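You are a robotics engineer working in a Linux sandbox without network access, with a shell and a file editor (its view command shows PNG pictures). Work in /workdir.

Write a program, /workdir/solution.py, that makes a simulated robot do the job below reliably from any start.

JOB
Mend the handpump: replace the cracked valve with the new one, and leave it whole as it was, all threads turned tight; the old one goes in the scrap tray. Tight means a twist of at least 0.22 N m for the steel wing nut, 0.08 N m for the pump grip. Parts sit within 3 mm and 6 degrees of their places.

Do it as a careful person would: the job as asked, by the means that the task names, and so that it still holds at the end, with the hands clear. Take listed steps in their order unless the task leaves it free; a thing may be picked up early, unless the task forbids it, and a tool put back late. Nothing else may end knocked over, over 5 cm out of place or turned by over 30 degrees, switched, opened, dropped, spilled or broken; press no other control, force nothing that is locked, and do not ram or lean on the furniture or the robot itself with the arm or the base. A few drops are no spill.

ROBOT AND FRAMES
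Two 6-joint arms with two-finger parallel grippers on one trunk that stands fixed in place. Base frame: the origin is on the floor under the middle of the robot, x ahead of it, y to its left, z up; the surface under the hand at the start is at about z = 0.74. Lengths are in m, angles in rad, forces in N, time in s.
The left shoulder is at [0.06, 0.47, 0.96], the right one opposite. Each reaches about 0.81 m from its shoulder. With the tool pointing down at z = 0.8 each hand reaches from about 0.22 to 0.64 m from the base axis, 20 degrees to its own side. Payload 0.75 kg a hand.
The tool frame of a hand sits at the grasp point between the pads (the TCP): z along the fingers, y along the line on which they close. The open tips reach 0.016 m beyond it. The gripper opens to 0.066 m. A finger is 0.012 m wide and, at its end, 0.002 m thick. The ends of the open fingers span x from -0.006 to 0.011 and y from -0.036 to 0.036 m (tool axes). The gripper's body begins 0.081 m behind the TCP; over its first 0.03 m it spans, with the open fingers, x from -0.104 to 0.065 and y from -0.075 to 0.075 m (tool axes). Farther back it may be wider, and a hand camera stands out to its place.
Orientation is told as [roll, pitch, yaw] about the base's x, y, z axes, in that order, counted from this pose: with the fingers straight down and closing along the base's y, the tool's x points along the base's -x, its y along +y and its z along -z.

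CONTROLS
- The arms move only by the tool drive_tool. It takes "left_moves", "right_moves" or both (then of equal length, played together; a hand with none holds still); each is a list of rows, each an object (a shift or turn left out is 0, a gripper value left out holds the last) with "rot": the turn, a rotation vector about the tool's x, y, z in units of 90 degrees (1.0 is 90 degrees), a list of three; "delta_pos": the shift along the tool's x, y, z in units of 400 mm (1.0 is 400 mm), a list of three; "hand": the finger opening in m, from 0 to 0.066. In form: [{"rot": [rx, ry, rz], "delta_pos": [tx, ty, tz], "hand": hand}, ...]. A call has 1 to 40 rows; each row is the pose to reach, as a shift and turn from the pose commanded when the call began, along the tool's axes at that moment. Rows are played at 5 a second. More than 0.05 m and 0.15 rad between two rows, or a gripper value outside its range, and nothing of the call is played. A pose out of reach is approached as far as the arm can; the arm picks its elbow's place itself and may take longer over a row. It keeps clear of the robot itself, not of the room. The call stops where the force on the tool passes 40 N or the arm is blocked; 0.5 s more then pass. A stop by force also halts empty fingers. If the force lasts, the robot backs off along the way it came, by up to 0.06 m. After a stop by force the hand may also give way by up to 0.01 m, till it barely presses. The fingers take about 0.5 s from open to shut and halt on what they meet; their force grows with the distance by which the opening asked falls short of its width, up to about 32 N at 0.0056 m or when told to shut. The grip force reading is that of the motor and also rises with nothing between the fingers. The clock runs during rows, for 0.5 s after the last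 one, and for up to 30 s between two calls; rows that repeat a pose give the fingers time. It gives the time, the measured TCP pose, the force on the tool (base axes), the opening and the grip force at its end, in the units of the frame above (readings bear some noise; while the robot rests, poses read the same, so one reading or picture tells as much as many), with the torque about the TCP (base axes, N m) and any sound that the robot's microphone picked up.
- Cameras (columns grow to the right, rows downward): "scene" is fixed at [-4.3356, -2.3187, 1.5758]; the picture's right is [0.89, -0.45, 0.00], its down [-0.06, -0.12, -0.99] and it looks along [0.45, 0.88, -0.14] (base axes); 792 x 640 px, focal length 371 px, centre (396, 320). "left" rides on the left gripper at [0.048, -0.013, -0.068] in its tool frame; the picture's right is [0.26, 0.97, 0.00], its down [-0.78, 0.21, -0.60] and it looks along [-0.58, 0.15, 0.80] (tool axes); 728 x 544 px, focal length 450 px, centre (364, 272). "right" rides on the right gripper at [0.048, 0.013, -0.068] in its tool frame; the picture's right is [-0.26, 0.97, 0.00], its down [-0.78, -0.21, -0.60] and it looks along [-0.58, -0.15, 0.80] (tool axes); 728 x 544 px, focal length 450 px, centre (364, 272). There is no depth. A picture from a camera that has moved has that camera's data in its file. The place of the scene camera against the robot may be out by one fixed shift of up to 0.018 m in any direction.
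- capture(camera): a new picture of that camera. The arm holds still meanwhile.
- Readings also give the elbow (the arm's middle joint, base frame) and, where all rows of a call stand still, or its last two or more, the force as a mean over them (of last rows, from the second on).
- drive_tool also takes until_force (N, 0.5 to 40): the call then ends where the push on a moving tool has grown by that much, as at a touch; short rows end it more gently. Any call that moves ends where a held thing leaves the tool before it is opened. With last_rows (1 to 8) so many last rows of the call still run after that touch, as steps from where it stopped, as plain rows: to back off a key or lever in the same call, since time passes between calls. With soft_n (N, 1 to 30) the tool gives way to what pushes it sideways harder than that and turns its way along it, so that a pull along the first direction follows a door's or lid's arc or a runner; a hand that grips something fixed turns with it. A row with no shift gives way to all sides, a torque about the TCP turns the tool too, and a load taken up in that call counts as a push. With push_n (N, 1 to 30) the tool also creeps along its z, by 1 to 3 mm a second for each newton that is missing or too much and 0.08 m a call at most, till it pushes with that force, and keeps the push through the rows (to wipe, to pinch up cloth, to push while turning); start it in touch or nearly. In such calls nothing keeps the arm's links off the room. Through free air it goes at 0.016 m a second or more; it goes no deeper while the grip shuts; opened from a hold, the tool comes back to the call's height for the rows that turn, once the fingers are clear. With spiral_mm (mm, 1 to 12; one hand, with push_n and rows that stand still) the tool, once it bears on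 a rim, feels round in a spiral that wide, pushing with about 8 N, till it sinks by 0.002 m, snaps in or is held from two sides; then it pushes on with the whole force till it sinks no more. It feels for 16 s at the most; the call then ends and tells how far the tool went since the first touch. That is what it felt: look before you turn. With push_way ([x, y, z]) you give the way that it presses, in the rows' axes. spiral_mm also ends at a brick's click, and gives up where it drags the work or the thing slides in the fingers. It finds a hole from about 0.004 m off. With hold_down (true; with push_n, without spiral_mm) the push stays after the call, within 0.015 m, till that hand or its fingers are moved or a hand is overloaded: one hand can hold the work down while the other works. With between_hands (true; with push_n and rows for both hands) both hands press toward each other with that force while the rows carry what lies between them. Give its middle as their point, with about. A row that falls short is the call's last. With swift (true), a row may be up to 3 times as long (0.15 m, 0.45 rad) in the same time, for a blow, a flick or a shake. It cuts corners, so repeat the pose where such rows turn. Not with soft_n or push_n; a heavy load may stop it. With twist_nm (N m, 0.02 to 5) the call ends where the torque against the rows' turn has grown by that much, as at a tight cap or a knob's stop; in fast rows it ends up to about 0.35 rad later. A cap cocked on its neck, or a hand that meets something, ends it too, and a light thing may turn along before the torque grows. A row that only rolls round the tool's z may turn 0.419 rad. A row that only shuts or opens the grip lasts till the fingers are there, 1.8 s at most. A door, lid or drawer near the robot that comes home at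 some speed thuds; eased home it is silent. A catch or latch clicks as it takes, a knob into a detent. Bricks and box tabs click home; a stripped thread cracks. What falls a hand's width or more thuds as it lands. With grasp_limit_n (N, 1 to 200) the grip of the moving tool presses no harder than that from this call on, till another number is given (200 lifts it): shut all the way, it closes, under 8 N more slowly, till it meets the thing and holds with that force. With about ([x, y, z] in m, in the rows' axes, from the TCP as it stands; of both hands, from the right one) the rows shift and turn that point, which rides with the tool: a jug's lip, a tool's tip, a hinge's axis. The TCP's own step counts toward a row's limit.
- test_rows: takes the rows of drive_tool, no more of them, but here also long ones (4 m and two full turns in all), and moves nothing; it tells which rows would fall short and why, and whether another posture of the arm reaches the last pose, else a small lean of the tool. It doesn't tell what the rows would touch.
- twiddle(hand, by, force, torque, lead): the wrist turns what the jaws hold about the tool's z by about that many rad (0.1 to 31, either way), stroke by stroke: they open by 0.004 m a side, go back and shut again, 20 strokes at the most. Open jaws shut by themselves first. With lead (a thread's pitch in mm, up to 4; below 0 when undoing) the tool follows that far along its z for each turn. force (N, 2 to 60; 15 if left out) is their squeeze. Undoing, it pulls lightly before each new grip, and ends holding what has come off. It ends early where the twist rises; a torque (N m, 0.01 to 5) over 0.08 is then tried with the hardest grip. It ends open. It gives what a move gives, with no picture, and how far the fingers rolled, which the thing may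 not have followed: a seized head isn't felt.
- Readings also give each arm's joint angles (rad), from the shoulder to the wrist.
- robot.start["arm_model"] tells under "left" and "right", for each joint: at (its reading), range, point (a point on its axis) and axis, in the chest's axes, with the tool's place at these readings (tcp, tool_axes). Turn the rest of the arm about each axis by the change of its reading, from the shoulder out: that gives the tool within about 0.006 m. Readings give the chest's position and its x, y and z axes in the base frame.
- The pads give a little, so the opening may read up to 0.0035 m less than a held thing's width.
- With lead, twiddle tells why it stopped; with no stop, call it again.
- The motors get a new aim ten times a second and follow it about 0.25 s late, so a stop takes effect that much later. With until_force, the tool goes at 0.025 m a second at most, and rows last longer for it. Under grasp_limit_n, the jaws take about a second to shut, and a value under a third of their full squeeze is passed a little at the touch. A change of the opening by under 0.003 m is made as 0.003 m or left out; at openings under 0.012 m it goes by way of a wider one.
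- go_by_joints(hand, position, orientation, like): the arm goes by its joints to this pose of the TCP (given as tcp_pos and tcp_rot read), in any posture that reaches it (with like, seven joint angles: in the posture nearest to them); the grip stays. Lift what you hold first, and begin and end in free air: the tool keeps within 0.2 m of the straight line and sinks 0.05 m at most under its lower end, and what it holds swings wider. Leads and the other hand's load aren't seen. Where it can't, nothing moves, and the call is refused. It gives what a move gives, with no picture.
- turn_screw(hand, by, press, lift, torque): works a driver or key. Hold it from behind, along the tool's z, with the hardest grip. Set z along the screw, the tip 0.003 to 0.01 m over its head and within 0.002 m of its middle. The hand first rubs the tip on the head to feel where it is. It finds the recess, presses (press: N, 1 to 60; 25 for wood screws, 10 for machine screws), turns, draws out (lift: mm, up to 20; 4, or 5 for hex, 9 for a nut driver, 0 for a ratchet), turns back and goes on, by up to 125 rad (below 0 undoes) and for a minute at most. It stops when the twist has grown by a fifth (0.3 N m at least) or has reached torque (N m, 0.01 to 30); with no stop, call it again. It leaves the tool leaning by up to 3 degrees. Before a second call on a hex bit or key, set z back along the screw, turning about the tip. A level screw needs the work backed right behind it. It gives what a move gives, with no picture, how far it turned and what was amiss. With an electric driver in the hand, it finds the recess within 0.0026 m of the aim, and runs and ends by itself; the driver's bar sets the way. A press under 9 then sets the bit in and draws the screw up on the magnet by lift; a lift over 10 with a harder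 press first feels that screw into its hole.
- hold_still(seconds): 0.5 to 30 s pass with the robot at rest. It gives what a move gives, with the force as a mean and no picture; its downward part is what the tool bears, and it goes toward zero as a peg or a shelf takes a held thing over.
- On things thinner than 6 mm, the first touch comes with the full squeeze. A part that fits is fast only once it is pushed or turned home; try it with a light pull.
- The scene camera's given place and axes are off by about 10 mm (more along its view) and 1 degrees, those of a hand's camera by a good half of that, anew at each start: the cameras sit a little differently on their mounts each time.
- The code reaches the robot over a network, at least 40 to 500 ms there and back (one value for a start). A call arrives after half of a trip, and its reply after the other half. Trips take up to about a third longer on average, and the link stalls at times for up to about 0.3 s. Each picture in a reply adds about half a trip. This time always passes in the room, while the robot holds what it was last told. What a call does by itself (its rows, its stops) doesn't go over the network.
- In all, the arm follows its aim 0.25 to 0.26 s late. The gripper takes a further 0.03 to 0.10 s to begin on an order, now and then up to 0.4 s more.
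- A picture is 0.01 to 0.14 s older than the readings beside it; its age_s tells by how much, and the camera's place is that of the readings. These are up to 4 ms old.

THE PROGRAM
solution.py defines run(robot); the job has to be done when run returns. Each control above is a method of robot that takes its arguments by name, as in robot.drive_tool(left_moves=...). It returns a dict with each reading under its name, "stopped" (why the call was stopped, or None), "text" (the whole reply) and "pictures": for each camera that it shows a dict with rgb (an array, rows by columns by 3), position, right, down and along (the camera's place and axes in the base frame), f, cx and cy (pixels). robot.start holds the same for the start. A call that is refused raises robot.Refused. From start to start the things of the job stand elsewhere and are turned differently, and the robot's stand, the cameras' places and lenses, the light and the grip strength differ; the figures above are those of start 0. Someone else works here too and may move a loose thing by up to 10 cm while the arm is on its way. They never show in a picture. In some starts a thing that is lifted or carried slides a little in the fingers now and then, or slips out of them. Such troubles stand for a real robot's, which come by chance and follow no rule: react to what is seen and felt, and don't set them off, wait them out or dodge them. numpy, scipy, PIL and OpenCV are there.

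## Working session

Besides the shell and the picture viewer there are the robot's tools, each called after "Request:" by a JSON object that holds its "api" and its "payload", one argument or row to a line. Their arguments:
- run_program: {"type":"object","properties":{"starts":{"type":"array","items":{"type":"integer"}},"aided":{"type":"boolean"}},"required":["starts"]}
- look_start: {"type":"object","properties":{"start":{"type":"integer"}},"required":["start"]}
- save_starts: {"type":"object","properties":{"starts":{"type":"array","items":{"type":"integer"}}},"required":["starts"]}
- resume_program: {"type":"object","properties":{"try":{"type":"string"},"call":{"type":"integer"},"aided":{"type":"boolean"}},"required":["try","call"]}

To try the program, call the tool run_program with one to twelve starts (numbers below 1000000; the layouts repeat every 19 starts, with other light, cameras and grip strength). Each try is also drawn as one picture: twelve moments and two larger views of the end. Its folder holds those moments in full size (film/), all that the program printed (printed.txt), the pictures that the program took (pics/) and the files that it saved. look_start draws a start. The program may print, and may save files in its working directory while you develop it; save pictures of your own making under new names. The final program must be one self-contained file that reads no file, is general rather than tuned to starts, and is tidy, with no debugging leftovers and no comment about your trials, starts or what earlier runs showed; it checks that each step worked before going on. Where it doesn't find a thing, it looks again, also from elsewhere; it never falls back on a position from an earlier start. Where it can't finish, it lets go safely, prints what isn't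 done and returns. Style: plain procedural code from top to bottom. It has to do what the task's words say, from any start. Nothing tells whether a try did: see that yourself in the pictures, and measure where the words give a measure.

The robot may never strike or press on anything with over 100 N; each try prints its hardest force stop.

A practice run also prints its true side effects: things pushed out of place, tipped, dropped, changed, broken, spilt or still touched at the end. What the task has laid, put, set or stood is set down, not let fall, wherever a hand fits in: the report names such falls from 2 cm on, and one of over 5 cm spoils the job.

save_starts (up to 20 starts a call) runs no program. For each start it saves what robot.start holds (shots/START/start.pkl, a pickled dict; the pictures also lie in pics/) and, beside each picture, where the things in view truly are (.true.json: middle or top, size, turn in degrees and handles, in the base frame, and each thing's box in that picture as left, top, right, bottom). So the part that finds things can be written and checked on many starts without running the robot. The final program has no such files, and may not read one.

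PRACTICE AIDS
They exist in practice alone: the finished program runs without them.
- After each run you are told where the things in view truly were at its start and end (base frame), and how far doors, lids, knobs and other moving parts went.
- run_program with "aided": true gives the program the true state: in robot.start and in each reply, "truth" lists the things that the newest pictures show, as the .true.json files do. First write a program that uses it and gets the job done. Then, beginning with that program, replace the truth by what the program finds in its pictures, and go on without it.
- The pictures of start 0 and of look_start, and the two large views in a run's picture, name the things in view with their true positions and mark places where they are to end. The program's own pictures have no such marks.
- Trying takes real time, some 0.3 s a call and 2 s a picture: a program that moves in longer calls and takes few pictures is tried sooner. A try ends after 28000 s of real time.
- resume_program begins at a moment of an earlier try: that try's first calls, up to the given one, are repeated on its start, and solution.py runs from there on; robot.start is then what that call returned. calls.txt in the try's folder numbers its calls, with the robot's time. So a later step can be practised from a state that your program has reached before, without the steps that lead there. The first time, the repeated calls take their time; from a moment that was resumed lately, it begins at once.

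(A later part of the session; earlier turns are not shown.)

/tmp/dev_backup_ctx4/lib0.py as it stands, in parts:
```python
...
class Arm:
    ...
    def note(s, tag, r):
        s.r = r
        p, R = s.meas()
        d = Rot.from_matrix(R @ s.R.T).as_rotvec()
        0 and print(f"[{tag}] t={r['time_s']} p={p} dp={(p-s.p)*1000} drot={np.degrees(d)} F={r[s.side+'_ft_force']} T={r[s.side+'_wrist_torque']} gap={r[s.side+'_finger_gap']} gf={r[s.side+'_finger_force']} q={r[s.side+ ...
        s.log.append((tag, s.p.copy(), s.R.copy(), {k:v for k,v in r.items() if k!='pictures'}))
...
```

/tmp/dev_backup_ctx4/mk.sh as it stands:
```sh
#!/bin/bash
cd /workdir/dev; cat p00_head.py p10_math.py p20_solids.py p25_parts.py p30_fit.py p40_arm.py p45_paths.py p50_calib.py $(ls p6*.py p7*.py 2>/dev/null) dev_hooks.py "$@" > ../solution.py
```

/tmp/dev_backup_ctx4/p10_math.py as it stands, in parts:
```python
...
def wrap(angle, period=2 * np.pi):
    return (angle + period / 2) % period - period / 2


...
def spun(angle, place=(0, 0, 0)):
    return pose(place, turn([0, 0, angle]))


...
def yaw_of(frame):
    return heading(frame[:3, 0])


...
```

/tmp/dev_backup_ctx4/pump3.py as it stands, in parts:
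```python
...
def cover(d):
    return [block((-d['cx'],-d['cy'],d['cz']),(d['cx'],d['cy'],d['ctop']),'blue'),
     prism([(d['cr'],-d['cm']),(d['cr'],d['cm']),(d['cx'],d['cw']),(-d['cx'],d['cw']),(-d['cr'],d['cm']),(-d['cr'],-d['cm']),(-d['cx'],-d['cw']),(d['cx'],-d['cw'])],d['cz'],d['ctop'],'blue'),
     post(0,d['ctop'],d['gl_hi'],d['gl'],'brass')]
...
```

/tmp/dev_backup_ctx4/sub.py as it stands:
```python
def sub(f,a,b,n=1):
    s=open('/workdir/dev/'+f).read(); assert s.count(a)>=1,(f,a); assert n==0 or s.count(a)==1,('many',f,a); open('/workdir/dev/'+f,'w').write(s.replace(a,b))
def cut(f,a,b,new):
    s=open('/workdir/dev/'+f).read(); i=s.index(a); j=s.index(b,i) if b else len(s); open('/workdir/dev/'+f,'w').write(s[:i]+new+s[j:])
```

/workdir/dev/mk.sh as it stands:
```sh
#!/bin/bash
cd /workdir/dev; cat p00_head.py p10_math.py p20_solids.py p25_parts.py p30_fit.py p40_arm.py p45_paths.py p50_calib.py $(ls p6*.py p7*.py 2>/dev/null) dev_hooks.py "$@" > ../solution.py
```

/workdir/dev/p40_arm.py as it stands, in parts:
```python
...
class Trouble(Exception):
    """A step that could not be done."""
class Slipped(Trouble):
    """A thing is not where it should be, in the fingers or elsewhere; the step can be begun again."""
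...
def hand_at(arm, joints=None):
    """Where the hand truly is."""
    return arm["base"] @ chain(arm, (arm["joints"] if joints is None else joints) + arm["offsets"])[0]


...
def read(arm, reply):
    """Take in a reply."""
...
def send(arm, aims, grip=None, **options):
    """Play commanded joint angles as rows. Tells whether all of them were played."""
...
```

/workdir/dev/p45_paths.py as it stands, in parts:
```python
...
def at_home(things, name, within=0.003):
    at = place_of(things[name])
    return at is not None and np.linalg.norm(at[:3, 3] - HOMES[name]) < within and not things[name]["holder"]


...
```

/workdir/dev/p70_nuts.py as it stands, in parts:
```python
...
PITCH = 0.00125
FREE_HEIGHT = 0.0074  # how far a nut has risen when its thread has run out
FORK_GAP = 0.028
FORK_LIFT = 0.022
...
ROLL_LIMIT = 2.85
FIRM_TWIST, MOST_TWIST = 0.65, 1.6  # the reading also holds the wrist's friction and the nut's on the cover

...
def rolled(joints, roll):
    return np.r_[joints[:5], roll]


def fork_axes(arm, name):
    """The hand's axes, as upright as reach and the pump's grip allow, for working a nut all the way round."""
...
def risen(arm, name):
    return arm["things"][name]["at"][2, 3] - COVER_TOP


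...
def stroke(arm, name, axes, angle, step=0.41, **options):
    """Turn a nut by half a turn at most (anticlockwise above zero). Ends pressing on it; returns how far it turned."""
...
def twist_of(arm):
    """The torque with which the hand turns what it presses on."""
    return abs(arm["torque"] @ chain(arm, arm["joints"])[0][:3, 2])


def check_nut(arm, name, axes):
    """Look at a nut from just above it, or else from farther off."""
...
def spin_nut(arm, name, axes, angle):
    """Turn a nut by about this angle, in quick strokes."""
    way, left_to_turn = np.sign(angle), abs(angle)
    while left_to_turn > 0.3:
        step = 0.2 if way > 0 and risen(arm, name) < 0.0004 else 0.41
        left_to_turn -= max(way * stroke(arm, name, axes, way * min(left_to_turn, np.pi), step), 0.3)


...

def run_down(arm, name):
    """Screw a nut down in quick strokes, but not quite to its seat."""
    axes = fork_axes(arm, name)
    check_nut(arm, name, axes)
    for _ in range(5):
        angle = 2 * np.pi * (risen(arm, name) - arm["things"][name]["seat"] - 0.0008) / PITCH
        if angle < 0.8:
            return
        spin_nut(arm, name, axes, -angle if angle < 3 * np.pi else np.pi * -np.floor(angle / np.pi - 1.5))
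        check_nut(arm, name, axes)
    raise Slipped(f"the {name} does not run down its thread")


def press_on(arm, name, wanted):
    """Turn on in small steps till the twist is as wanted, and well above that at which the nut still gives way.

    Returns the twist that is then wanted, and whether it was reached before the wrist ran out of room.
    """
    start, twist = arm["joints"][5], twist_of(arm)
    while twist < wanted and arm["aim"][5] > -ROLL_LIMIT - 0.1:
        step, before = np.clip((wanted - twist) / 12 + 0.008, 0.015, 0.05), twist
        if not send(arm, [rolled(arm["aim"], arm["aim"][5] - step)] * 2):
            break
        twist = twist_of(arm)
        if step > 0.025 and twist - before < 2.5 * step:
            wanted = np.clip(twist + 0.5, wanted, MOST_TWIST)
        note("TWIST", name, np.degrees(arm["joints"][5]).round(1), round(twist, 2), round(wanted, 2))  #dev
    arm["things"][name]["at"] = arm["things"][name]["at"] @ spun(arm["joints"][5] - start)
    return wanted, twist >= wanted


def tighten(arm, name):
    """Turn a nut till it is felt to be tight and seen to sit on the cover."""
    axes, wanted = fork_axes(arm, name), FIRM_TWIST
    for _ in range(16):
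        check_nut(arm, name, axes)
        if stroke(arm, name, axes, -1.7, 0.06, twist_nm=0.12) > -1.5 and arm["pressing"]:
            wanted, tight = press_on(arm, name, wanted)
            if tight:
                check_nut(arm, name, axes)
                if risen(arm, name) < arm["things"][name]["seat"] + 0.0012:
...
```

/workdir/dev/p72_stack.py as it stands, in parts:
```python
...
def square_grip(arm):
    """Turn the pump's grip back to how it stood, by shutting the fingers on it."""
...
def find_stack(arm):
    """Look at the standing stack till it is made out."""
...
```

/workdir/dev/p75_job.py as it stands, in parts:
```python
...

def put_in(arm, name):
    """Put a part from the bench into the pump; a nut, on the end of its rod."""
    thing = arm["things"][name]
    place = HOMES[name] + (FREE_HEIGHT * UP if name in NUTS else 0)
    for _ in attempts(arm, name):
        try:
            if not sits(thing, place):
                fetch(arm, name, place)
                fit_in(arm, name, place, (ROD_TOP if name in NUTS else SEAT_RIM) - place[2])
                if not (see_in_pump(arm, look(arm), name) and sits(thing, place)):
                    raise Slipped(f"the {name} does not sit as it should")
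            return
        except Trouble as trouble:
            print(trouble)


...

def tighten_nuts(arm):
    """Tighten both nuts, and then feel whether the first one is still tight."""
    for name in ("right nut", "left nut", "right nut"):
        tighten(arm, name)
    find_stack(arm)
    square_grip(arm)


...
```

Request:
{"api": "run_program", "payload": {
  "starts": [4,0],
  "aided": true
}}

```text
start 4: the program ran to its end; ended at 254 s after 182 calls; force stops 0; side effects: none; picture: runs/042_start4/film.png
truly, at the start (base frame, m): new valve middle [0.296, 0.049, 0.751], turned 68.0 degrees; pump barrel middle [0.49, 0.3, 0.82], turned -90.0 degrees; spout head middle [0.467, 0.3, 0.875], turned -90.0 degrees; pump cover middle [0.49, 0.3, 0.903], turned -90.0 degrees; steel wing nut middle [0.49, 0.36, 0.913], turned -90.0 degrees; steel wing nut middle [0.49, 0.24, 0.913], turned -90.0 degrees; pump grip middle [0.49, 0.3, 0.948], turned -90.0 degrees
truly, at the end (base frame, m): new valve middle [0.296, 0.049, 0.751], turned 68.0 degrees; pump barrel middle [0.49, 0.3, 0.82], turned -90.0 degrees; pump plunger middle [0.49, 0.3, 0.875], turned -87.0 degrees; spout head middle [0.467, 0.3, 0.875], turned -90.0 degrees; pump cover middle [0.49, 0.3, 0.903], turned -90.0 degrees; steel wing nut middle [0.49, 0.36, 0.913], turned -90.0 degrees; steel wing nut middle [0.49, 0.24, 0.913], turned -90.0 degrees; pump grip middle [0.49, 0.3, 0.948], turned -80.0 degrees; scrap tray middle [0.534, 0.034, 0.755], turned 171.0 degrees

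start 0: the program ran to its end; ended at 259 s after 183 calls; force stops 0; side effects: none; picture: runs/042_start0/film.png
truly, at the start (base frame, m): new valve middle [0.357, -0.06, 0.751], turned -46.0 degrees; pump barrel middle [0.49, 0.1, 0.82], turned -90.0 degrees; pump cover middle [0.49, 0.1, 0.903], turned -90.0 degrees; steel wing nut middle [0.49, 0.04, 0.913], turned -90.0 degrees; scrap top [0.63, -0.2, 0.744], turned -90.0 degrees
truly, at the end (base frame, m): new valve middle [0.357, -0.06, 0.751], turned -46.0 degrees; pump barrel middle [0.49, 0.1, 0.82], turned -90.0 degrees; pump plunger middle [0.49, 0.101, 0.875], turned -84.0 degrees; spout head middle [0.467, 0.1, 0.875], turned -90.0 degrees; pump cover middle [0.49, 0.1, 0.903], turned -90.0 degrees; steel wing nut middle [0.49, 0.16, 0.913], turned -90.0 degrees; steel wing nut middle [0.49, 0.04, 0.913], turned -90.0 degrees; pump grip middle [0.49, 0.101, 0.948], turned -76.0 degrees; scrap top [0.63, -0.2, 0.744], turned -90.0 degrees
```

```bash
cd /workdir/runs; grep -h PROBE 042_start4/log.txt 042_start0/log.txt | sed 's/:0\./:./g' | cut -c1-700
```

```text
PROBE lean 0.0 gap 0.0204
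PROBE grip -1 0.0 [-3.5  1.9 -2. ] -0.0007161453230301595 :: -0.1:.06 -0.7:.05 -2.0:.03 -2.4:.04 -3.1:.07 -3.5:.06 -4.3:.06 -5.1:.07 -5.9:.08 -6.6:.06 -7.0:.11 -7.9:.05 -8.7:.03 -9.4:.05 -10.2:.05 -11.3:.02
PROBE yaws [('pump grip', -101.0, 0.948)]
PROBE lean 0.0 gap 0.0206
PROBE grip 1 0.0 [1.4 0.6 5.5] 0.0018142809444119945 :: 0.4:.08 1.3:.08 1.9:.06 2.7:.07 3.3:.09 4.0:.09 4.9:.10 5.2:.09 6.1:.08 6.7:.10 7.6:.09 8.1:.08 9.0:.13 9.4:.13 10.3:.11 10.8:.10
PROBE yaws [('pump grip', -91.0, 0.948)]
PROBE lean 0.0 gap 0.0204
PROBE grip -1 0.028 [-4.2  3.5 15.2] -0.010945681807456642 :: -0.6:.08 -1.1:.07 -2.0:.07 -2.5:.08 -3.6:.10 -3.8:.09 -4.4:.14 -5.2:.18 -5.8:.08 -6.5:.12 -7.2:.11 -8.0:.12 -8.9:.14 -9.7:.15 -10.0:.13 -10.9:.11 -11.5:.13 -12.4:.16 -12.8:.11 -13.6:.09 -14.4:.09 -15.1:.20 -15.9:.16 -16.2:.16 -16.9:.14 -17.7:.15 -18.5:.11 -19.2:.12 -19.7:.16 -20.6:.14 -21.4:.14 -21.9:.18 -22.7:.12
PROBE yaws [('pump plunger', -114.0, 0.875), ('pump grip', -114.0, 0.948)]
PROBE lean 0.0 gap 0.0206
PROBE grip 1 0.028 [0.2 1.2 7.4] -0.013389885810388413 :: 0.4:.10 0.8:.15 1.5:.14 2.0:.18 3.0:.22 3.8:.15 4.4:.22 5.1:.19 5.6:.16 6.3:.14 6.8:.16 7.6:.12 8.0:.19 9.0:.19 9.5:.17 10.4:.20 10.7:.12 11.7:.17 12.2:.17 13.2:.15 13.6:.19 14.6:.19 15.0:.18 16.0:.16 16.5:.19 17.2:.18 17.9:.17 18.6:.18 19.2:.16 20.0:.18 20.7:.19 21.3:.15 22.2:.19 22.8:.17 23.5:.13 24.3:.12 25.0:.12 25.5:.15 26.1:.16 27.0:.18 27.5:.19 28.2:.23 28.8:.19 29.5:.19 30.2:.25 30.9:.21 31.7:.16 32.3:.19 33.2:.12
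PROBE yaws [('pump plunger', -87.0, 0.875), ('pump grip', -80.0, 0.948)]
PROBE lean 14.0 gap 0.0205
PROBE grip -1 0.0 [ 0.5 -0.5  8.5] 0.0014772712243220631 :: -0.8:.04 -1.6:.12 -2.0:.10 -2.7:.07 -3.4:.08 -4.2:.14 -5.0:.06 -5.7:.08 -6.1:.06 -6.9:.06 -7.7:.08 -8.3:.14 -8.6:.10 -9.6:.10 -10.2:.13 -11.0:.13
PROBE yaws [('pump plunger', -101.0, 0.875), ('pump grip', -101.0, 0.948)]
PROBE lean 7.000000000000024 gap 0.0205
PROBE grip 1 0.0 [-3.4  3.1 -0.3] -8.073515787154761e-05 :: 0.6:.05 1.2:.06 1.7:.05 2.8:.05 3.2:.03 3.8:.09 4.7:.08 5.2:.09 5.8:.04 6.7:.08 7.3:.05 8.3:.05 8.8:.04 9.3:.07 10.3:.06 10.8:.04
PROBE yaws [('pump plunger', -89.0, 0.875), ('pump grip', -89.0, 0.948)]
PROBE lean 14.0 gap 0.0205
PROBE grip -1 0.028 [-2.   0.6 12. ] -0.010573756106506238 :: -0.9:.08 -1.8:.11 -2.2:.14 -3.1:.12 -3.9:.11 -4.3:.15 -4.9:.15 -5.6:.16 -6.4:.12 -6.9:.13 -7.6:.17 -8.5:.14 -8.8:.13 -9.7:.11 -10.6:.08 -10.9:.13 -11.8:.15 -12.0:.11 -13.1:.15 -13.7:.18 -14.6:.14 -14.8:.12 -15.7:.14 -16.5:.11 -17.5:.14 -17.8:.12 -18.5:.13 -19.4:.15 -19.5:.09 -20.2:.12 -21.0:.12 -21.7:.09 -22.4:.13
PROBE yaws [('pump grip', -111.0, 0.948)]
PROBE lean 7.000000000000024 gap 0.0205
PROBE grip 1 0.028 [ 0.   0.8 13.9] -0.009938396229973612 :: 0.8:.07 1.3:.08 1.7:.04 2.8:.06 3.3:.09 3.9:.15 4.7:.21 5.3:.13 5.5:.14 6.5:.19 7.4:.20 7.9:.17 8.7:.16 9.2:.14 10.2:.18 10.6:.13 11.6:.17 12.0:.16 12.8:.17 13.2:.15 14.1:.17 14.8:.23 15.7:.22 16.1:.20 17.1:.16 17.4:.14 18.3:.19 18.8:.17 19.7:.20 20.3:.19 21.3:.16 21.9:.13 22.4:.16 23.4:.15 24.0:.15 24.4:.14 25.3:.13 25.8:.13 26.4:.19 27.3:.15 27.9:.20 28.3:.12 29.4:.15 30.1:.15 30.5:.20 31.4:.16 32.0:.17 32.7:.14 33.6:.15
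PROBE yaws [('pump plunger', -84.0, 0.875), ('pump grip', -76.0, 0.948)]
```

```bash
cd /workdir/runs; python - <<'E'
import re,glob,numpy as np
for s in (0,2,3,4,6,10,12,14):
    L=open(f'035_start{s}/log.txt').read().split('\n')
    i0=[i for i,l in enumerate(L) if l.startswith('##### tighten')][0]
    seqs=[];cur=None
    for i,l in enumerate(L[i0:]):
        m=re.match(r'\s+\. l .* p=\[(.*?)\] gap=(\S+)',l)
        if m: p=np.array(m.group(1).split(),float); g=float(m.group(2))
        m=re.match(r'TWIST (\w+) nut (\S+) (\S+)',l)
        if m:
            if cur is None: cur=[m.group(1),[]]; seqs.append(cur)
            cur[1].append((float(m.group(2)),float(m.group(3)),p,g))
        elif l.startswith('picture'): cur=None
    for n,q in seqs:
        if n=='left' and len(q)>8:
            pick=q[::max(1,len(q)//6)]
            print(s,f'z0={q[0][2][2]:.0f}',' '.join(f'{t:.2f}:{np.hypot(*(p-q[0][2])[:2]):.1f}/{(p-q[0][2])[2]:.1f}' for a,t,p,g in pick))
# vision height errors
errs=[]
for run in glob.glob('035_start*'):
    L=open(run+'/log.txt').read().split('\n'); T=[]
    py=[float(re.search(r'\[\S+, (\S+),',l).group(1)) for l in L if 'TRUTH pump barrel' in l][0]
    for l in L:
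        if l.startswith('picture'): T=[]
        m=re.search(r'TRUTH steel wing nut \[(\S+), (\S+), (\S+)\] yaw (\S+) tilt (\S+) \[(\S+), (\S+)\]',l)
        if m: T.append(list(map(float,m.groups())))
        m=re.match(r'refit (\w+) nut (\S+) (\S+) \S+ \[(.*?)\]',l)
        if m and float(m.group(2))>0.68:
            p=np.array(m.group(4).split(),float)
            for t in T:
                if abs(t[0]-.49)<.003 and abs((t[1]-py)*1000-p[1])<4 and 0.9<t[5]<0.911 and abs(p[1])>55: errs.append(p[2]-((t[2]+t[5]+t[6])/3*1000-740-10.7))
errs=np.array(errs); print(len(errs),np.percentile(errs,[0,1,5,25,50,75,95,99,100]).round(2))
E
```

```text
0 z0=187 0.25:0.0/0.0 0.44:1.1/0.1 0.56:2.3/0.3 0.64:3.2/0.4 0.78:3.8/0.2 0.88:4.0/0.5 1.04:3.8/0.5
0 z0=185 0.83:0.0/0.0 1.08:0.4/0.5 1.18:0.5/0.6 1.21:1.1/0.8 1.22:1.5/0.9 1.24:2.0/1.1 1.33:2.2/1.3
2 z0=188 0.27:0.0/0.0 0.46:1.2/0.1 0.65:2.3/-0.1 0.72:3.5/-0.1 0.79:4.0/0.3 0.99:4.1/0.1 1.12:3.4/-0.1
2 z0=187 0.73:0.0/0.0 1.21:0.3/0.3 1.33:0.7/0.9 1.33:0.9/0.4 1.41:1.3/0.4 1.47:1.7/0.5
3 z0=187 0.41:0.0/0.0 0.33:1.2/0.0 0.37:2.3/-0.1 0.36:3.2/-0.2 0.55:3.4/-0.4 1.26:3.6/-0.4 1.57:3.6/-0.3
4 z0=187 0.29:0.0/0.0 0.43:0.5/0.1 0.51:1.1/0.3 0.64:1.5/0.1 0.73:1.9/-0.0 0.76:2.3/0.3 0.85:2.9/-0.1
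4 z0=186 0.54:0.0/0.0 0.89:0.4/0.2 0.99:1.0/0.1 1.07:1.6/0.3 1.19:2.2/0.2 1.25:2.8/0.3 1.63:3.1/0.1
6 z0=187 0.26:0.0/0.0 0.54:1.1/0.2 0.71:2.1/-0.1 0.84:2.9/-0.1 0.96:4.0/0.2 1.12:4.7/0.1 1.24:4.7/0.1
10 z0=187 0.39:0.0/0.0 0.53:0.2/0.0 0.55:0.1/0.2 0.60:0.3/0.3 0.57:0.4/0.2 0.55:0.4/0.4 0.60:0.6/0.3 0.69:0.5/0.4
12 z0=186 0.15:0.0/0.0 0.49:1.5/-0.2 0.60:3.2/-0.3 0.68:4.4/-0.0 0.92:5.0/0.1 1.03:4.7/-0.1
12 z0=187 0.74:0.0/0.0 1.21:0.6/0.0 1.31:1.0/-0.2 1.39:1.3/-0.3 1.44:1.6/-0.2 1.49:1.8/0.1
305 [-2.1  -1.37 -0.99 -0.42 -0.11  0.12  0.55  0.97  3.51]
```

```bash
cd /workdir/dev; cat > /tmp/ed.py <<'E'
from sub import *
s=open('p70_nuts.py').read()
s=s[:s.index('def run_down(')]+'''def run_down(arm, name):
    """Screw a nut down in quick strokes till it is just short of its seat. The turns are counted by its wings."""
    axes, thing = fork_axes(arm, name), arm["things"][name]
    check_nut(arm, name, axes)
    for _ in range(6):
        seen = 2 * np.pi * (risen(arm, name) - thing["seat"]) / PITCH
        if seen > thing["to_seat"] + 6 * np.pi:  # it has turned without following its thread
            thing["to_seat"] = min(seen - 2 * np.pi, THREAD)
        angle, before = thing["to_seat"] - SHORT_OF_SEAT, yaw_of(thing["at"])
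        note("to seat", name, np.degrees(thing["to_seat"]).round(), np.degrees(seen).round())  #dev
        if angle < 0.35:
            return
        angle = angle if angle < 3 * np.pi else np.pi * np.floor(angle / np.pi - 1.5)
        spin_nut(arm, name, axes, -angle)
        check_nut(arm, name, axes)
        thing["to_seat"] -= angle - wrap(yaw_of(thing["at"]) - before + angle, np.pi)
    raise Slipped(f"the {name} does not run down its thread")


def press_on(arm, name, wanted, most):
    """Turn on in small steps till the twist is as wanted, and well above that at which the nut still gives way.

    Ends early where the wrist runs out of room or the fork creeps off. Returns the twist then wanted and that reached.
    """
    start, place, twists = arm["joints"][5], hand_at(arm)[:3, 3], [twist_of(arm)]
    while max(twists) - 0.2 < twists[-1] < wanted and arm["aim"][5] > -ROLL_LIMIT - 0.1:
        step = np.clip((wanted - twists[-1]) / 12 + 0.008, 0.015, 0.05)
        if not send(arm, [rolled(arm["aim"], arm["aim"][5] - step)] * 2):
            break
        twists.append(twist_of(arm))
        if step > 0.025 and twists[-1] - twists[-2] < 2.5 * step:
            wanted = np.clip(twists[-1] + 0.4, wanted, most)
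        note("TWIST", name, np.degrees(arm["joints"][5]).round(1), round(twists[-1], 2), round(wanted, 2))  #dev
        if (np.abs(hand_at(arm)[:3, 3] - place) > [0.008, 0.008, 0.004]).any():
            break
    arm["things"][name]["at"] = arm["things"][name]["at"] @ spun(arm["joints"][5] - start)
    return wanted, max(twists)


def tighten(arm, name, most):
    """Turn a nut till it stands firm or takes the most twist that it is to get. It must then be seen on the cover."""
    axes, wanted, firm_tries = fork_axes(arm, name), FIRM_TWIST, 0
    check_nut(arm, name, axes)
    for _ in range(18):
        twist = 0.0
        if stroke(arm, name, axes, -1.7, 0.06, twist_nm=0.12) > -1.5 and arm["pressing"]:
            wanted, twist = press_on(arm, name, wanted, most)
        check_nut(arm, name, axes)
        firm_tries += twist > 0.8 * FIRM_TWIST
        if (twist >= wanted or firm_tries > 3) and risen(arm, name) < arm["things"][name]["seat"] + 0.002:
            return
    raise Trouble(f"the {name} does not come tight")
'''
open('p70_nuts.py','w').write(s)
sub('p70_nuts.py','''FREE_HEIGHT = 0.0074  # how far a nut has risen when its thread has run out
''','''THREAD = 6 * 2 * np.pi  # how far a nut turns between its seat and the end of its rod
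FREE_HEIGHT = 0.0074  # how far it has then risen
SHORT_OF_SEAT = np.radians(65)
''')
sub('p70_nuts.py','''FIRM_TWIST, MOST_TWIST = 0.65, 1.6  # the reading also holds the wrist's friction and the nut's on the cover''','''FIRM_TWIST = 0.55  # the 0.22 N m asked for, the wrist's own friction and a good margin''')
sub('p75_job.py','''        try:
            put_in(arm, name)
            return run_down(arm, name)
''','''        try:
            if not at_home(arm["things"], name, FREE_HEIGHT + 0.002):
                put_in(arm, name)
                arm["things"][name]["to_seat"] = THREAD
            return run_down(arm, name)
''')
cut('p75_job.py','def tighten_nuts(arm):','    find_stack(arm)\n    square_grip(arm)\n','''def tighten_nuts(arm):
    """Bed the cover against both nuts and ease it again; then tighten them for good, and feel the first once more."""
    tighten(arm, "left nut", 0.6)
    spin_nut(arm, "left nut", fork_axes(arm, "left nut"), 2 * np.pi)
    for name, most in (("right nut", 0.75), ("left nut", 1.2), ("right nut", 0.75)):
        tighten(arm, name, most)
''')
E
python /tmp/ed.py; sed -n '/^def screw_on/,/^STEPS/p' p75_job.py; cat sub.py
```

```text
def screw_on(arm, name):
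    for _ in attempts(arm, name, 3):
        try:
            if not at_home(arm["things"], name, FREE_HEIGHT + 0.002):
                put_in(arm, name)
                arm["things"][name]["to_seat"] = THREAD
            return run_down(arm, name)
        except Slipped as slip:
            print(slip)


def tighten_nuts(arm):
    """Bed the cover against both nuts and ease it again; then tighten them for good, and feel the first once more."""
    tighten(arm, "left nut", 0.6)
    spin_nut(arm, "left nut", fork_axes(arm, "left nut"), 2 * np.pi)
    for name, most in (("right nut", 0.75), ("left nut", 1.2), ("right nut", 0.75)):
        tighten(arm, name, most)
    find_stack(arm)
    square_grip(arm)


STEPS = [
def sub(f,a,b,n=1):
    s=open('/workdir/dev/'+f).read(); assert s.count(a)>=1,(f,a); assert n==0 or s.count(a)==1,('many',f,a); open('/workdir/dev/'+f,'w').write(s.replace(a,b))
def cut(f,a,b,new):
    s=open('/workdir/dev/'+f).read(); i=s.index(a); j=s.index(b,i) if b else len(s); open('/workdir/dev/'+f,'w').write(s[:i]+new+s[j:])
```

```bash
cd /workdir; bash dev/mk.sh x0.py; python dev/lint.py | grep -v unused; wc -l solution.py dev/p*.py
```

```text
  2225 solution.py
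     8 dev/p00_head.py
    66 dev/p10_math.py
   173 dev/p20_solids.py
   102 dev/p25_parts.py
   192 dev/p30_fit.py
   249 dev/p40_arm.py
   194 dev/p45_paths.py
   214 dev/p50_calib.py
   134 dev/p60_things.py
   188 dev/p65_carry.py
   175 dev/p70_nuts.py
   259 dev/p72_stack.py
   216 dev/p75_job.py
     7 dev/probes.py
    45 dev/pump1.py
    13 dev/pump2.py
    47 dev/pump3.py
  4507 total
```

```bash
cd /workdir/dev; cat p70_nuts.py p75_job.py
```

```text
# ---------------------------------------------------------------- the wing nuts
# The half open fingers work a nut like a fork: down on either side of its wings, round, up and back.

PITCH = 0.00125
THREAD = 6 * 2 * np.pi  # how far a nut turns between its seat and the end of its rod
FREE_HEIGHT = 0.0074  # how far it has then risen
SHORT_OF_SEAT = np.radians(65)
FORK_GAP = 0.028
FORK_LIFT = 0.022
FORK_PLAY = np.radians(53)  # how far the fork turns before it meets the wings
ROLL_LIMIT = 2.85
FIRM_TWIST = 0.55  # the 0.22 N m asked for, the wrist's own friction and a good margin


def fork_at(name, axes, height, back=0.0):
    """The hand's pose for a nut that has risen by this height, drawn back along the fingers."""
    return pose(HOMES[name] + (0.016 + height) * UP - (FINGER_END - 0.008 + back) * axes[:, 2], axes)


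def rolled(joints, roll):
    return np.r_[joints[:5], roll]


def fork_axes(arm, name):
    """The hand's axes, as upright as reach and the pump's grip allow, for working a nut all the way round."""
    room, best = clearance_test(arm, FORK_GAP, [name, "cover", "base"]), (np.inf, None)
    for lean in np.radians(np.arange(0, 25, 2)):
        for aside in np.radians(np.arange(-90, 91, 15)) if lean else [0.0]:
            axes = tool_axes(bearing(arm, HOMES[name]) + aside, lean)
            postures = [joints_for(arm, fork_at(name, axes, *where)) for where in ((0.0, 0.0), (0.012, FORK_LIFT))]
            if lean < best[0] and all(joints is not None and ease_of(arm, joints) > 0 for joints in postures):
                least = min(room(rolled(postures[0], roll)) for roll in np.linspace(-3, 3, 19))
                cost = lean + 40 * max(0.006 - least, 0) + max(0.15 - ease_of(arm, postures[1]), 0)
                best = min(best, (cost, axes), key=lambda option: option[0])
    note("fork", name, best[0], None if best[1] is None else (np.degrees(np.arccos(-best[1][2, 2])), np.degrees(heading(-best[1][:, 0]))))  #dev
    if best[1] is None:
        raise Trouble(f"the hand cannot get at the {name}")
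    return best[1]


def risen(arm, name):
    return arm["things"][name]["at"][2, 3] - COVER_TOP


def raise_fork(arm, name, axes):
    """Bring the fork over a nut, clear of its wings."""
    joints = reach_for(arm, fork_at(name, axes, risen(arm, name), FORK_LIFT))
    shift, angle = apart(hand_at(arm, rolled(arm["joints"], joints[5])), hand_at(arm, joints))
    if shift > 0.03 or angle > 0.15:
        go(arm, hand_at(arm, joints), FORK_GAP)
    else:
        joints = rolled(joints, arm["joints"][5] - 0.12 * arm["pressing"])
        if not any(send(arm, follow(arm, [joints] * 2), FORK_GAP) for _ in range(3)):
            raise Trouble(f"the hand does not come clear of the {name}")
    arm["pressing"] = 0


def stroke(arm, name, axes, angle, step=0.41, **options):
    """Turn a nut by half a turn at most (anticlockwise above zero). Ends pressing on it; returns how far it turned."""
    thing, way = arm["things"][name], np.sign(angle)
    low, high = (reach_for(arm, fork_at(name, axes, risen(arm, name), back)) for back in (0.0, FORK_LIFT))
    across = low[5] + wrap(yaw_of(thing["at"]) + np.pi / 2 - yaw_of(hand_at(arm, low)), np.pi)
    starts = [start for start in across + np.pi * np.arange(-2, 3) if abs(start) < ROLL_LIMIT]
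    start = min(starts, key=lambda roll: max(way * roll + FORK_PLAY + abs(angle) - ROLL_LIMIT, 0) + 0.01 * abs(roll - arm["joints"][5]))
    end = np.clip(start + way * FORK_PLAY + angle, -ROLL_LIMIT, ROLL_LIMIT)
    now = arm["joints"][5] - 0.12 * arm["pressing"]
    back = [rolled(high, roll) for roll in np.linspace(now, start, 2 + int(abs(now - start) / 0.41))]
    touch = start + way * (FORK_PLAY - 0.2)
    down = [rolled(high + share * (low - high), start) for share in (0.0, 0.45, 0.8, 1.0)]
    path = back + down + [rolled(low, roll) for roll in ((start + touch) / 2, touch)]
    turning = [rolled(low, roll) for roll in np.linspace(touch, end, 2 + int(abs(end - touch) / step))[1:]]
    if not send(arm, follow(arm, path if options else path + turning)):
        check_nut(arm, name, axes)
        return 0.0
    if options:
        send(arm, follow(arm, turning), **options)
    arm["pressing"] = way
    turned = way * max(way * (arm["joints"][5] - start) - FORK_PLAY, 0)
    height = np.clip(risen(arm, name) + PITCH * turned / (2 * np.pi), 0, FREE_HEIGHT)
    thing["at"] = spun(yaw_of(thing["at"]) + turned, HOMES[name] + height * UP)
    note("stroke", name, np.degrees(turned).round(), "height", height * 1000, "twist", twist_of(arm))  #dev
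    return turned


def twist_of(arm):
    """The torque with which the hand turns what it presses on."""
    return abs(arm["torque"] @ chain(arm, arm["joints"])[0][:3, 2])


def check_nut(arm, name, axes):
    """Look at a nut from just above it, or else from farther off."""
    raise_fork(arm, name, axes)
    if not see_in_pump(arm, look(arm), name):
        if not find_in_pump(arm, name):
            raise Slipped(f"the {name} is not on its rod")
        raise_fork(arm, name, axes)


def spin_nut(arm, name, axes, angle):
    """Turn a nut by about this angle, in quick strokes."""
    way, left_to_turn = np.sign(angle), abs(angle)
    while left_to_turn > 0.3:
        step = 0.2 if way > 0 and risen(arm, name) < 0.0004 else 0.41
        left_to_turn -= max(way * stroke(arm, name, axes, way * min(left_to_turn, np.pi), step), 0.3)


def unscrew(arm, name, leans):
    """Run a nut off its thread, and leave its wings so that the hand can take it."""
    axes = fork_axes(arm, name)
    check_nut(arm, name, axes)
    seat = arm["things"][name].setdefault("seat", np.clip(risen(arm, name), -0.001, 0.0005))  # as the camera sees it
    for _ in range(4):
        spin_nut(arm, name, axes, 2 * np.pi * max(FREE_HEIGHT - risen(arm, name), 0) / PITCH)
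        check_nut(arm, name, axes)
        if risen(arm, name) > seat + FREE_HEIGHT - 0.0008:
            break
    spin_nut(arm, name, axes, 2 * np.pi)
    at = arm["things"][name]["at"]
    ways = {more: way_to_take(arm, name, at @ spun(more), leans) for more in np.radians([0, *range(30, 180, 15)])}
    spin_nut(arm, name, axes, min(ways, key=lambda more: ways[more][0] + 0.1 * (more > 0) if ways[more] else np.inf))
    raise_fork(arm, name, axes)


def run_down(arm, name):
    """Screw a nut down in quick strokes till it is just short of its seat. The turns are counted by its wings."""
    axes, thing = fork_axes(arm, name), arm["things"][name]
    check_nut(arm, name, axes)
    for _ in range(6):
        seen = 2 * np.pi * (risen(arm, name) - thing["seat"]) / PITCH
        if seen > thing["to_seat"] + 6 * np.pi:  # it has turned without following its thread
            thing["to_seat"] = min(seen - 2 * np.pi, THREAD)
        angle, before = thing["to_seat"] - SHORT_OF_SEAT, yaw_of(thing["at"])
        note("to seat", name, np.degrees(thing["to_seat"]).round(), np.degrees(seen).round())  #dev
        if angle < 0.35:
            return
        angle = angle if angle < 3 * np.pi else np.pi * np.floor(angle / np.pi - 1.5)
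        spin_nut(arm, name, axes, -angle)
        check_nut(arm, name, axes)
        thing["to_seat"] -= angle - wrap(yaw_of(thing["at"]) - before + angle, np.pi)
    raise Slipped(f"the {name} does not run down its thread")


def press_on(arm, name, wanted, most):
    """Turn on in small steps till the twist is as wanted, and well above that at which the nut still gives way.

    Ends early where the wrist runs out of room or the fork creeps off. Returns the twist then wanted and that reached.
    """
    start, place, twists = arm["joints"][5], hand_at(arm)[:3, 3], [twist_of(arm)]
    while max(twists) - 0.2 < twists[-1] < wanted and arm["aim"][5] > -ROLL_LIMIT - 0.1:
        step = np.clip((wanted - twists[-1]) / 12 + 0.008, 0.015, 0.05)
        if not send(arm, [rolled(arm["aim"], arm["aim"][5] - step)] * 2):
            break
        twists.append(twist_of(arm))
        if step > 0.025 and twists[-1] - twists[-2] < 2.5 * step:
            wanted = np.clip(twists[-1] + 0.4, wanted, most)
        note("TWIST", name, np.degrees(arm["joints"][5]).round(1), round(twists[-1], 2), round(wanted, 2))  #dev
        if (np.abs(hand_at(arm)[:3, 3] - place) > [0.008, 0.008, 0.004]).any():
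            break
    arm["things"][name]["at"] = arm["things"][name]["at"] @ spun(arm["joints"][5] - start)
    return wanted, max(twists)


def tighten(arm, name, most):
    """Turn a nut till it stands firm or takes the most twist that it is to get. It must then be seen on the cover."""
    axes, wanted, firm_tries = fork_axes(arm, name), FIRM_TWIST, 0
    check_nut(arm, name, axes)
    for _ in range(18):
        twist = 0.0
        if stroke(arm, name, axes, -1.7, 0.06, twist_nm=0.12) > -1.5 and arm["pressing"]:
            wanted, twist = press_on(arm, name, wanted, most)
        check_nut(arm, name, axes)
        firm_tries += twist > 0.8 * FIRM_TWIST
        if (twist >= wanted or firm_tries > 3) and risen(arm, name) < arm["things"][name]["seat"] + 0.002:
            return
    raise Trouble(f"the {name} does not come tight")
# ---------------------------------------------------------------- the job, step by step

LEFT_TOUR = [(0.27, 0.1, 0.6, 0), (0.26, 0.1, -0.3, 0), (0.24, 0.75, 0.6, 0), (0.24, 0.75, -0.45, 0),
             (0.25, 0.0, 0.0, -1.0), (0.26, 0.1, 0.0, 1.2), (0.25, 0.0, 0.0, 0)]
RIGHT_TOUR = [(0.32, 0.1, 0.0, 0), (0.3, 0.1, -0.5, 0.6), (0.3, 0.6, 0.5, 0), (0.28, 0.3, 0.0, -0.7)]


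def attempts(arm, name, count=5):
    """Count the attempts at a part; before each but the first, look for it unless a hand holds it."""
    thing = arm["things"][name]
    for attempt in range(count):
        if attempt and not thing["holder"]:
            near_home = name in HOMES and thing["at"] is not None and np.linalg.norm((thing["at"][:3, 3] - HOMES[name])[:2]) < 0.05
            if not (near_home and find_in_pump(arm, name)):
                if thing["at"] is not None:
                    thing["at"] = spun(yaw_of(thing["at"]), thing["at"][:3, 3] * [1, 1, 0])
                try:
                    find(arm, name)
                except Trouble:
                    thing["at"] = pose(HOMES[name])
                    if not find_in_pump(arm, name):
                        raise
        yield attempt
    raise Trouble(f"the {name} would not stay in the fingers or in its place")


def get_to_know(left):
    right = left["other"]
    make_way(right)
    learn_camera(left)
    find_pump(left)
    learn_arm(left, LEFT_TOUR)
    right["base"] = left["base"]
    make_way(left)
    learn_camera(right)
    learn_arm(right, RIGHT_TOUR)
    find(right, "tray")
    find(right, "new valve")
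    make_way(right)


def take_out(arm, name):
    """Take a part out of the pump and stand it on the bench."""
    thing = arm["things"][name]
    for _ in attempts(arm, name):
        if on_bench(thing) and not thing["holder"]:
            return
        try:
            place = free_place([arm], name)
            if name in NUTS and not thing["holder"]:
                unscrew(arm, name, leans_for(arm, name, place))
            fetch(arm, name, place)
            return set_down(arm, name, place)
        except Trouble as trouble:
            print(trouble)


def put_in(arm, name):
    """Put a part from the bench into the pump; a nut, on the end of its rod."""
    thing = arm["things"][name]
    place = HOMES[name] + (FREE_HEIGHT * UP if name in NUTS else 0)
    for _ in attempts(arm, name):
        try:
            if not sits(thing, place):
                fetch(arm, name, place)
                fit_in(arm, name, place, (ROD_TOP if name in NUTS else SEAT_RIM) - place[2])
                if not (see_in_pump(arm, look(arm), name) and sits(thing, place)):
                    raise Slipped(f"the {name} does not sit as it should")
            return
        except Trouble as trouble:
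            print(trouble)


def sits(thing, place):
    return not thing["holder"] and np.linalg.norm(thing["at"][:3, 3] - place) < 0.0028 and tilt_of(thing["at"]) < 0.09


def scrap_old_valve(left):
    things, name = left["things"], "old valve"
    for _ in attempts(left, name, 6):
        try:
            if in_tray(things):
                return
            place = apply(things["tray"]["at"], TRAY_FLOOR * UP)
            costs = [(min([lean + cost for lean, cost in leans_for(one, name, place).items()] + [np.inf]), one)
                     for one in (left, left["other"])]
            arm = left if costs[0][0] < max(costs[1][0], 0.65) else left["other"]
            fetch(arm, name, place)
            at = bring_over(arm, name, place, 0.07)
            view = look(arm)
            see_in_hand(arm, view, name)
            if not spot(arm, view, "tray", place, 0.1):
                find(arm, "tray")
            floor = apply(things["tray"]["at"], TRAY_FLOOR * UP)
            if np.linalg.norm(floor - place) > 0.012 or apart(place_of(things[name]), above(at, 0.07))[0] > 0.012:
                raise Slipped("the tray is not where it was")
            lower(arm, name, pose(floor, at[:3, :3]))
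            if not (best_fit(arm, look(arm), name, [things[name]["at"]], ANY_WAY, least=0.4) and in_tray(things)):
                raise Slipped("the old valve is not seen in the tray")
            make_way(left["other"])
            return
        except Trouble as trouble:
            print(trouble)


def in_tray(things):
    valve = things["old valve"]
    return not valve["holder"] and (np.abs((inverse(things["tray"]["at"]) @ valve["at"])[:3, 3]) < [0.05, 0.035, 0.015]).all()


def open_pump(arm):
    for _ in range(5):
        try:
            check_stack(arm)
            if not at_home(arm["things"], "barrel", 0.01):
                return
            carry_stack(arm, stack_park(arm))
        except Slipped as slip:
            print(slip)
    raise Trouble("the barrel would not stay in the fingers")


def close_pump(arm):
    for _ in range(5):
        try:
            check_stack(arm)
            if at_home(arm["things"], "barrel"):
                return square_grip(arm)
            carry_stack(arm, np.eye(4))
        except Slipped as slip:
            print(slip)
    raise Trouble("the pump's upper part does not sit on its base")


def screw_on(arm, name):
    for _ in attempts(arm, name, 3):
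        try:
            if not at_home(arm["things"], name, FREE_HEIGHT + 0.002):
                put_in(arm, name)
                arm["things"][name]["to_seat"] = THREAD
            return run_down(arm, name)
        except Slipped as slip:
            print(slip)


def tighten_nuts(arm):
    """Bed the cover against both nuts and ease it again; then tighten them for good, and feel the first once more."""
    tighten(arm, "left nut", 0.6)
    spin_nut(arm, "left nut", fork_axes(arm, "left nut"), 2 * np.pi)
    for name, most in (("right nut", 0.75), ("left nut", 1.2), ("right nut", 0.75)):
        tighten(arm, name, most)
    find_stack(arm)
    square_grip(arm)


STEPS = [
    ("find the pump, the new valve and the scrap tray", get_to_know),
    ("take off the left wing nut", lambda arm: take_out(arm, "left nut")),
    ("take off the right wing nut", lambda arm: take_out(arm, "right nut")),
    ("lift off barrel, head and cover", open_pump),
    ("take out the cage", lambda arm: take_out(arm, "cage")),
    ("put the cracked valve in the scrap tray", scrap_old_valve),
    ("put in the new valve", lambda arm: put_in(arm, "new valve")),
    ("put back the cage", lambda arm: put_in(arm, "cage")),
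    ("put back barrel, head and cover", close_pump),
    ("screw on the left wing nut", lambda arm: screw_on(arm, "left nut")),
    ("screw on the right wing nut", lambda arm: screw_on(arm, "right nut")),
    ("tighten the wing nuts", tighten_nuts),
]


def set_up(robot):
    things = {name: new_thing(solids, pose(HOMES[name]) if name not in ("new valve", "tray") else None)
              for name, solids in SHAPES.items()}
    left, right = new_arm(robot, "left", things), new_arm(robot, "right", things)
    left["other"], right["other"] = right, left
    return left


def put_down_load(arm):
    """Stand whatever the hand holds on the bench."""
    things = arm["things"]
    if things["barrel"]["holder"] is arm:
        park, at = stack_park(arm), place_of(things["barrel"])
        move_stack(arm, above(at, LIFTED - at[2, 3]), 0.007)
        move_stack(arm, above(park, LIFTED - ON_BENCH), 0.005)
        stand_stack(arm, park)
    for name in GRIPS:
        if things[name]["holder"] is arm:
            set_down(arm, name, free_place([arm], name))


def run(robot):
    spy(robot)  #dev
    left, done = resumed(robot) or (set_up(robot), 0)  #dev
    #final left, done = set_up(robot), 0
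    try:
        for title, step in STEPS[done:]:  #dev
        #final for _, step in STEPS:
            note("#####", title)  #dev
            step(left)
            done += 1
            checkpoint(left, done)  #dev
    except (Trouble, robot.Refused) as trouble:
        note(traceback.format_exc())  #dev
        print("Cannot go on:", trouble)
    for arm in (left, left["other"]):
        for action in (put_down_load, make_way):
            try:
                action(arm)
            except (Trouble, robot.Refused) as trouble:
                print(f"While clearing the {arm['side']} hand:", trouble)
    for title, _ in STEPS[done:]:
        print("Not done:", title)
    if done == len(STEPS):
        print("The pump is mended.")
```

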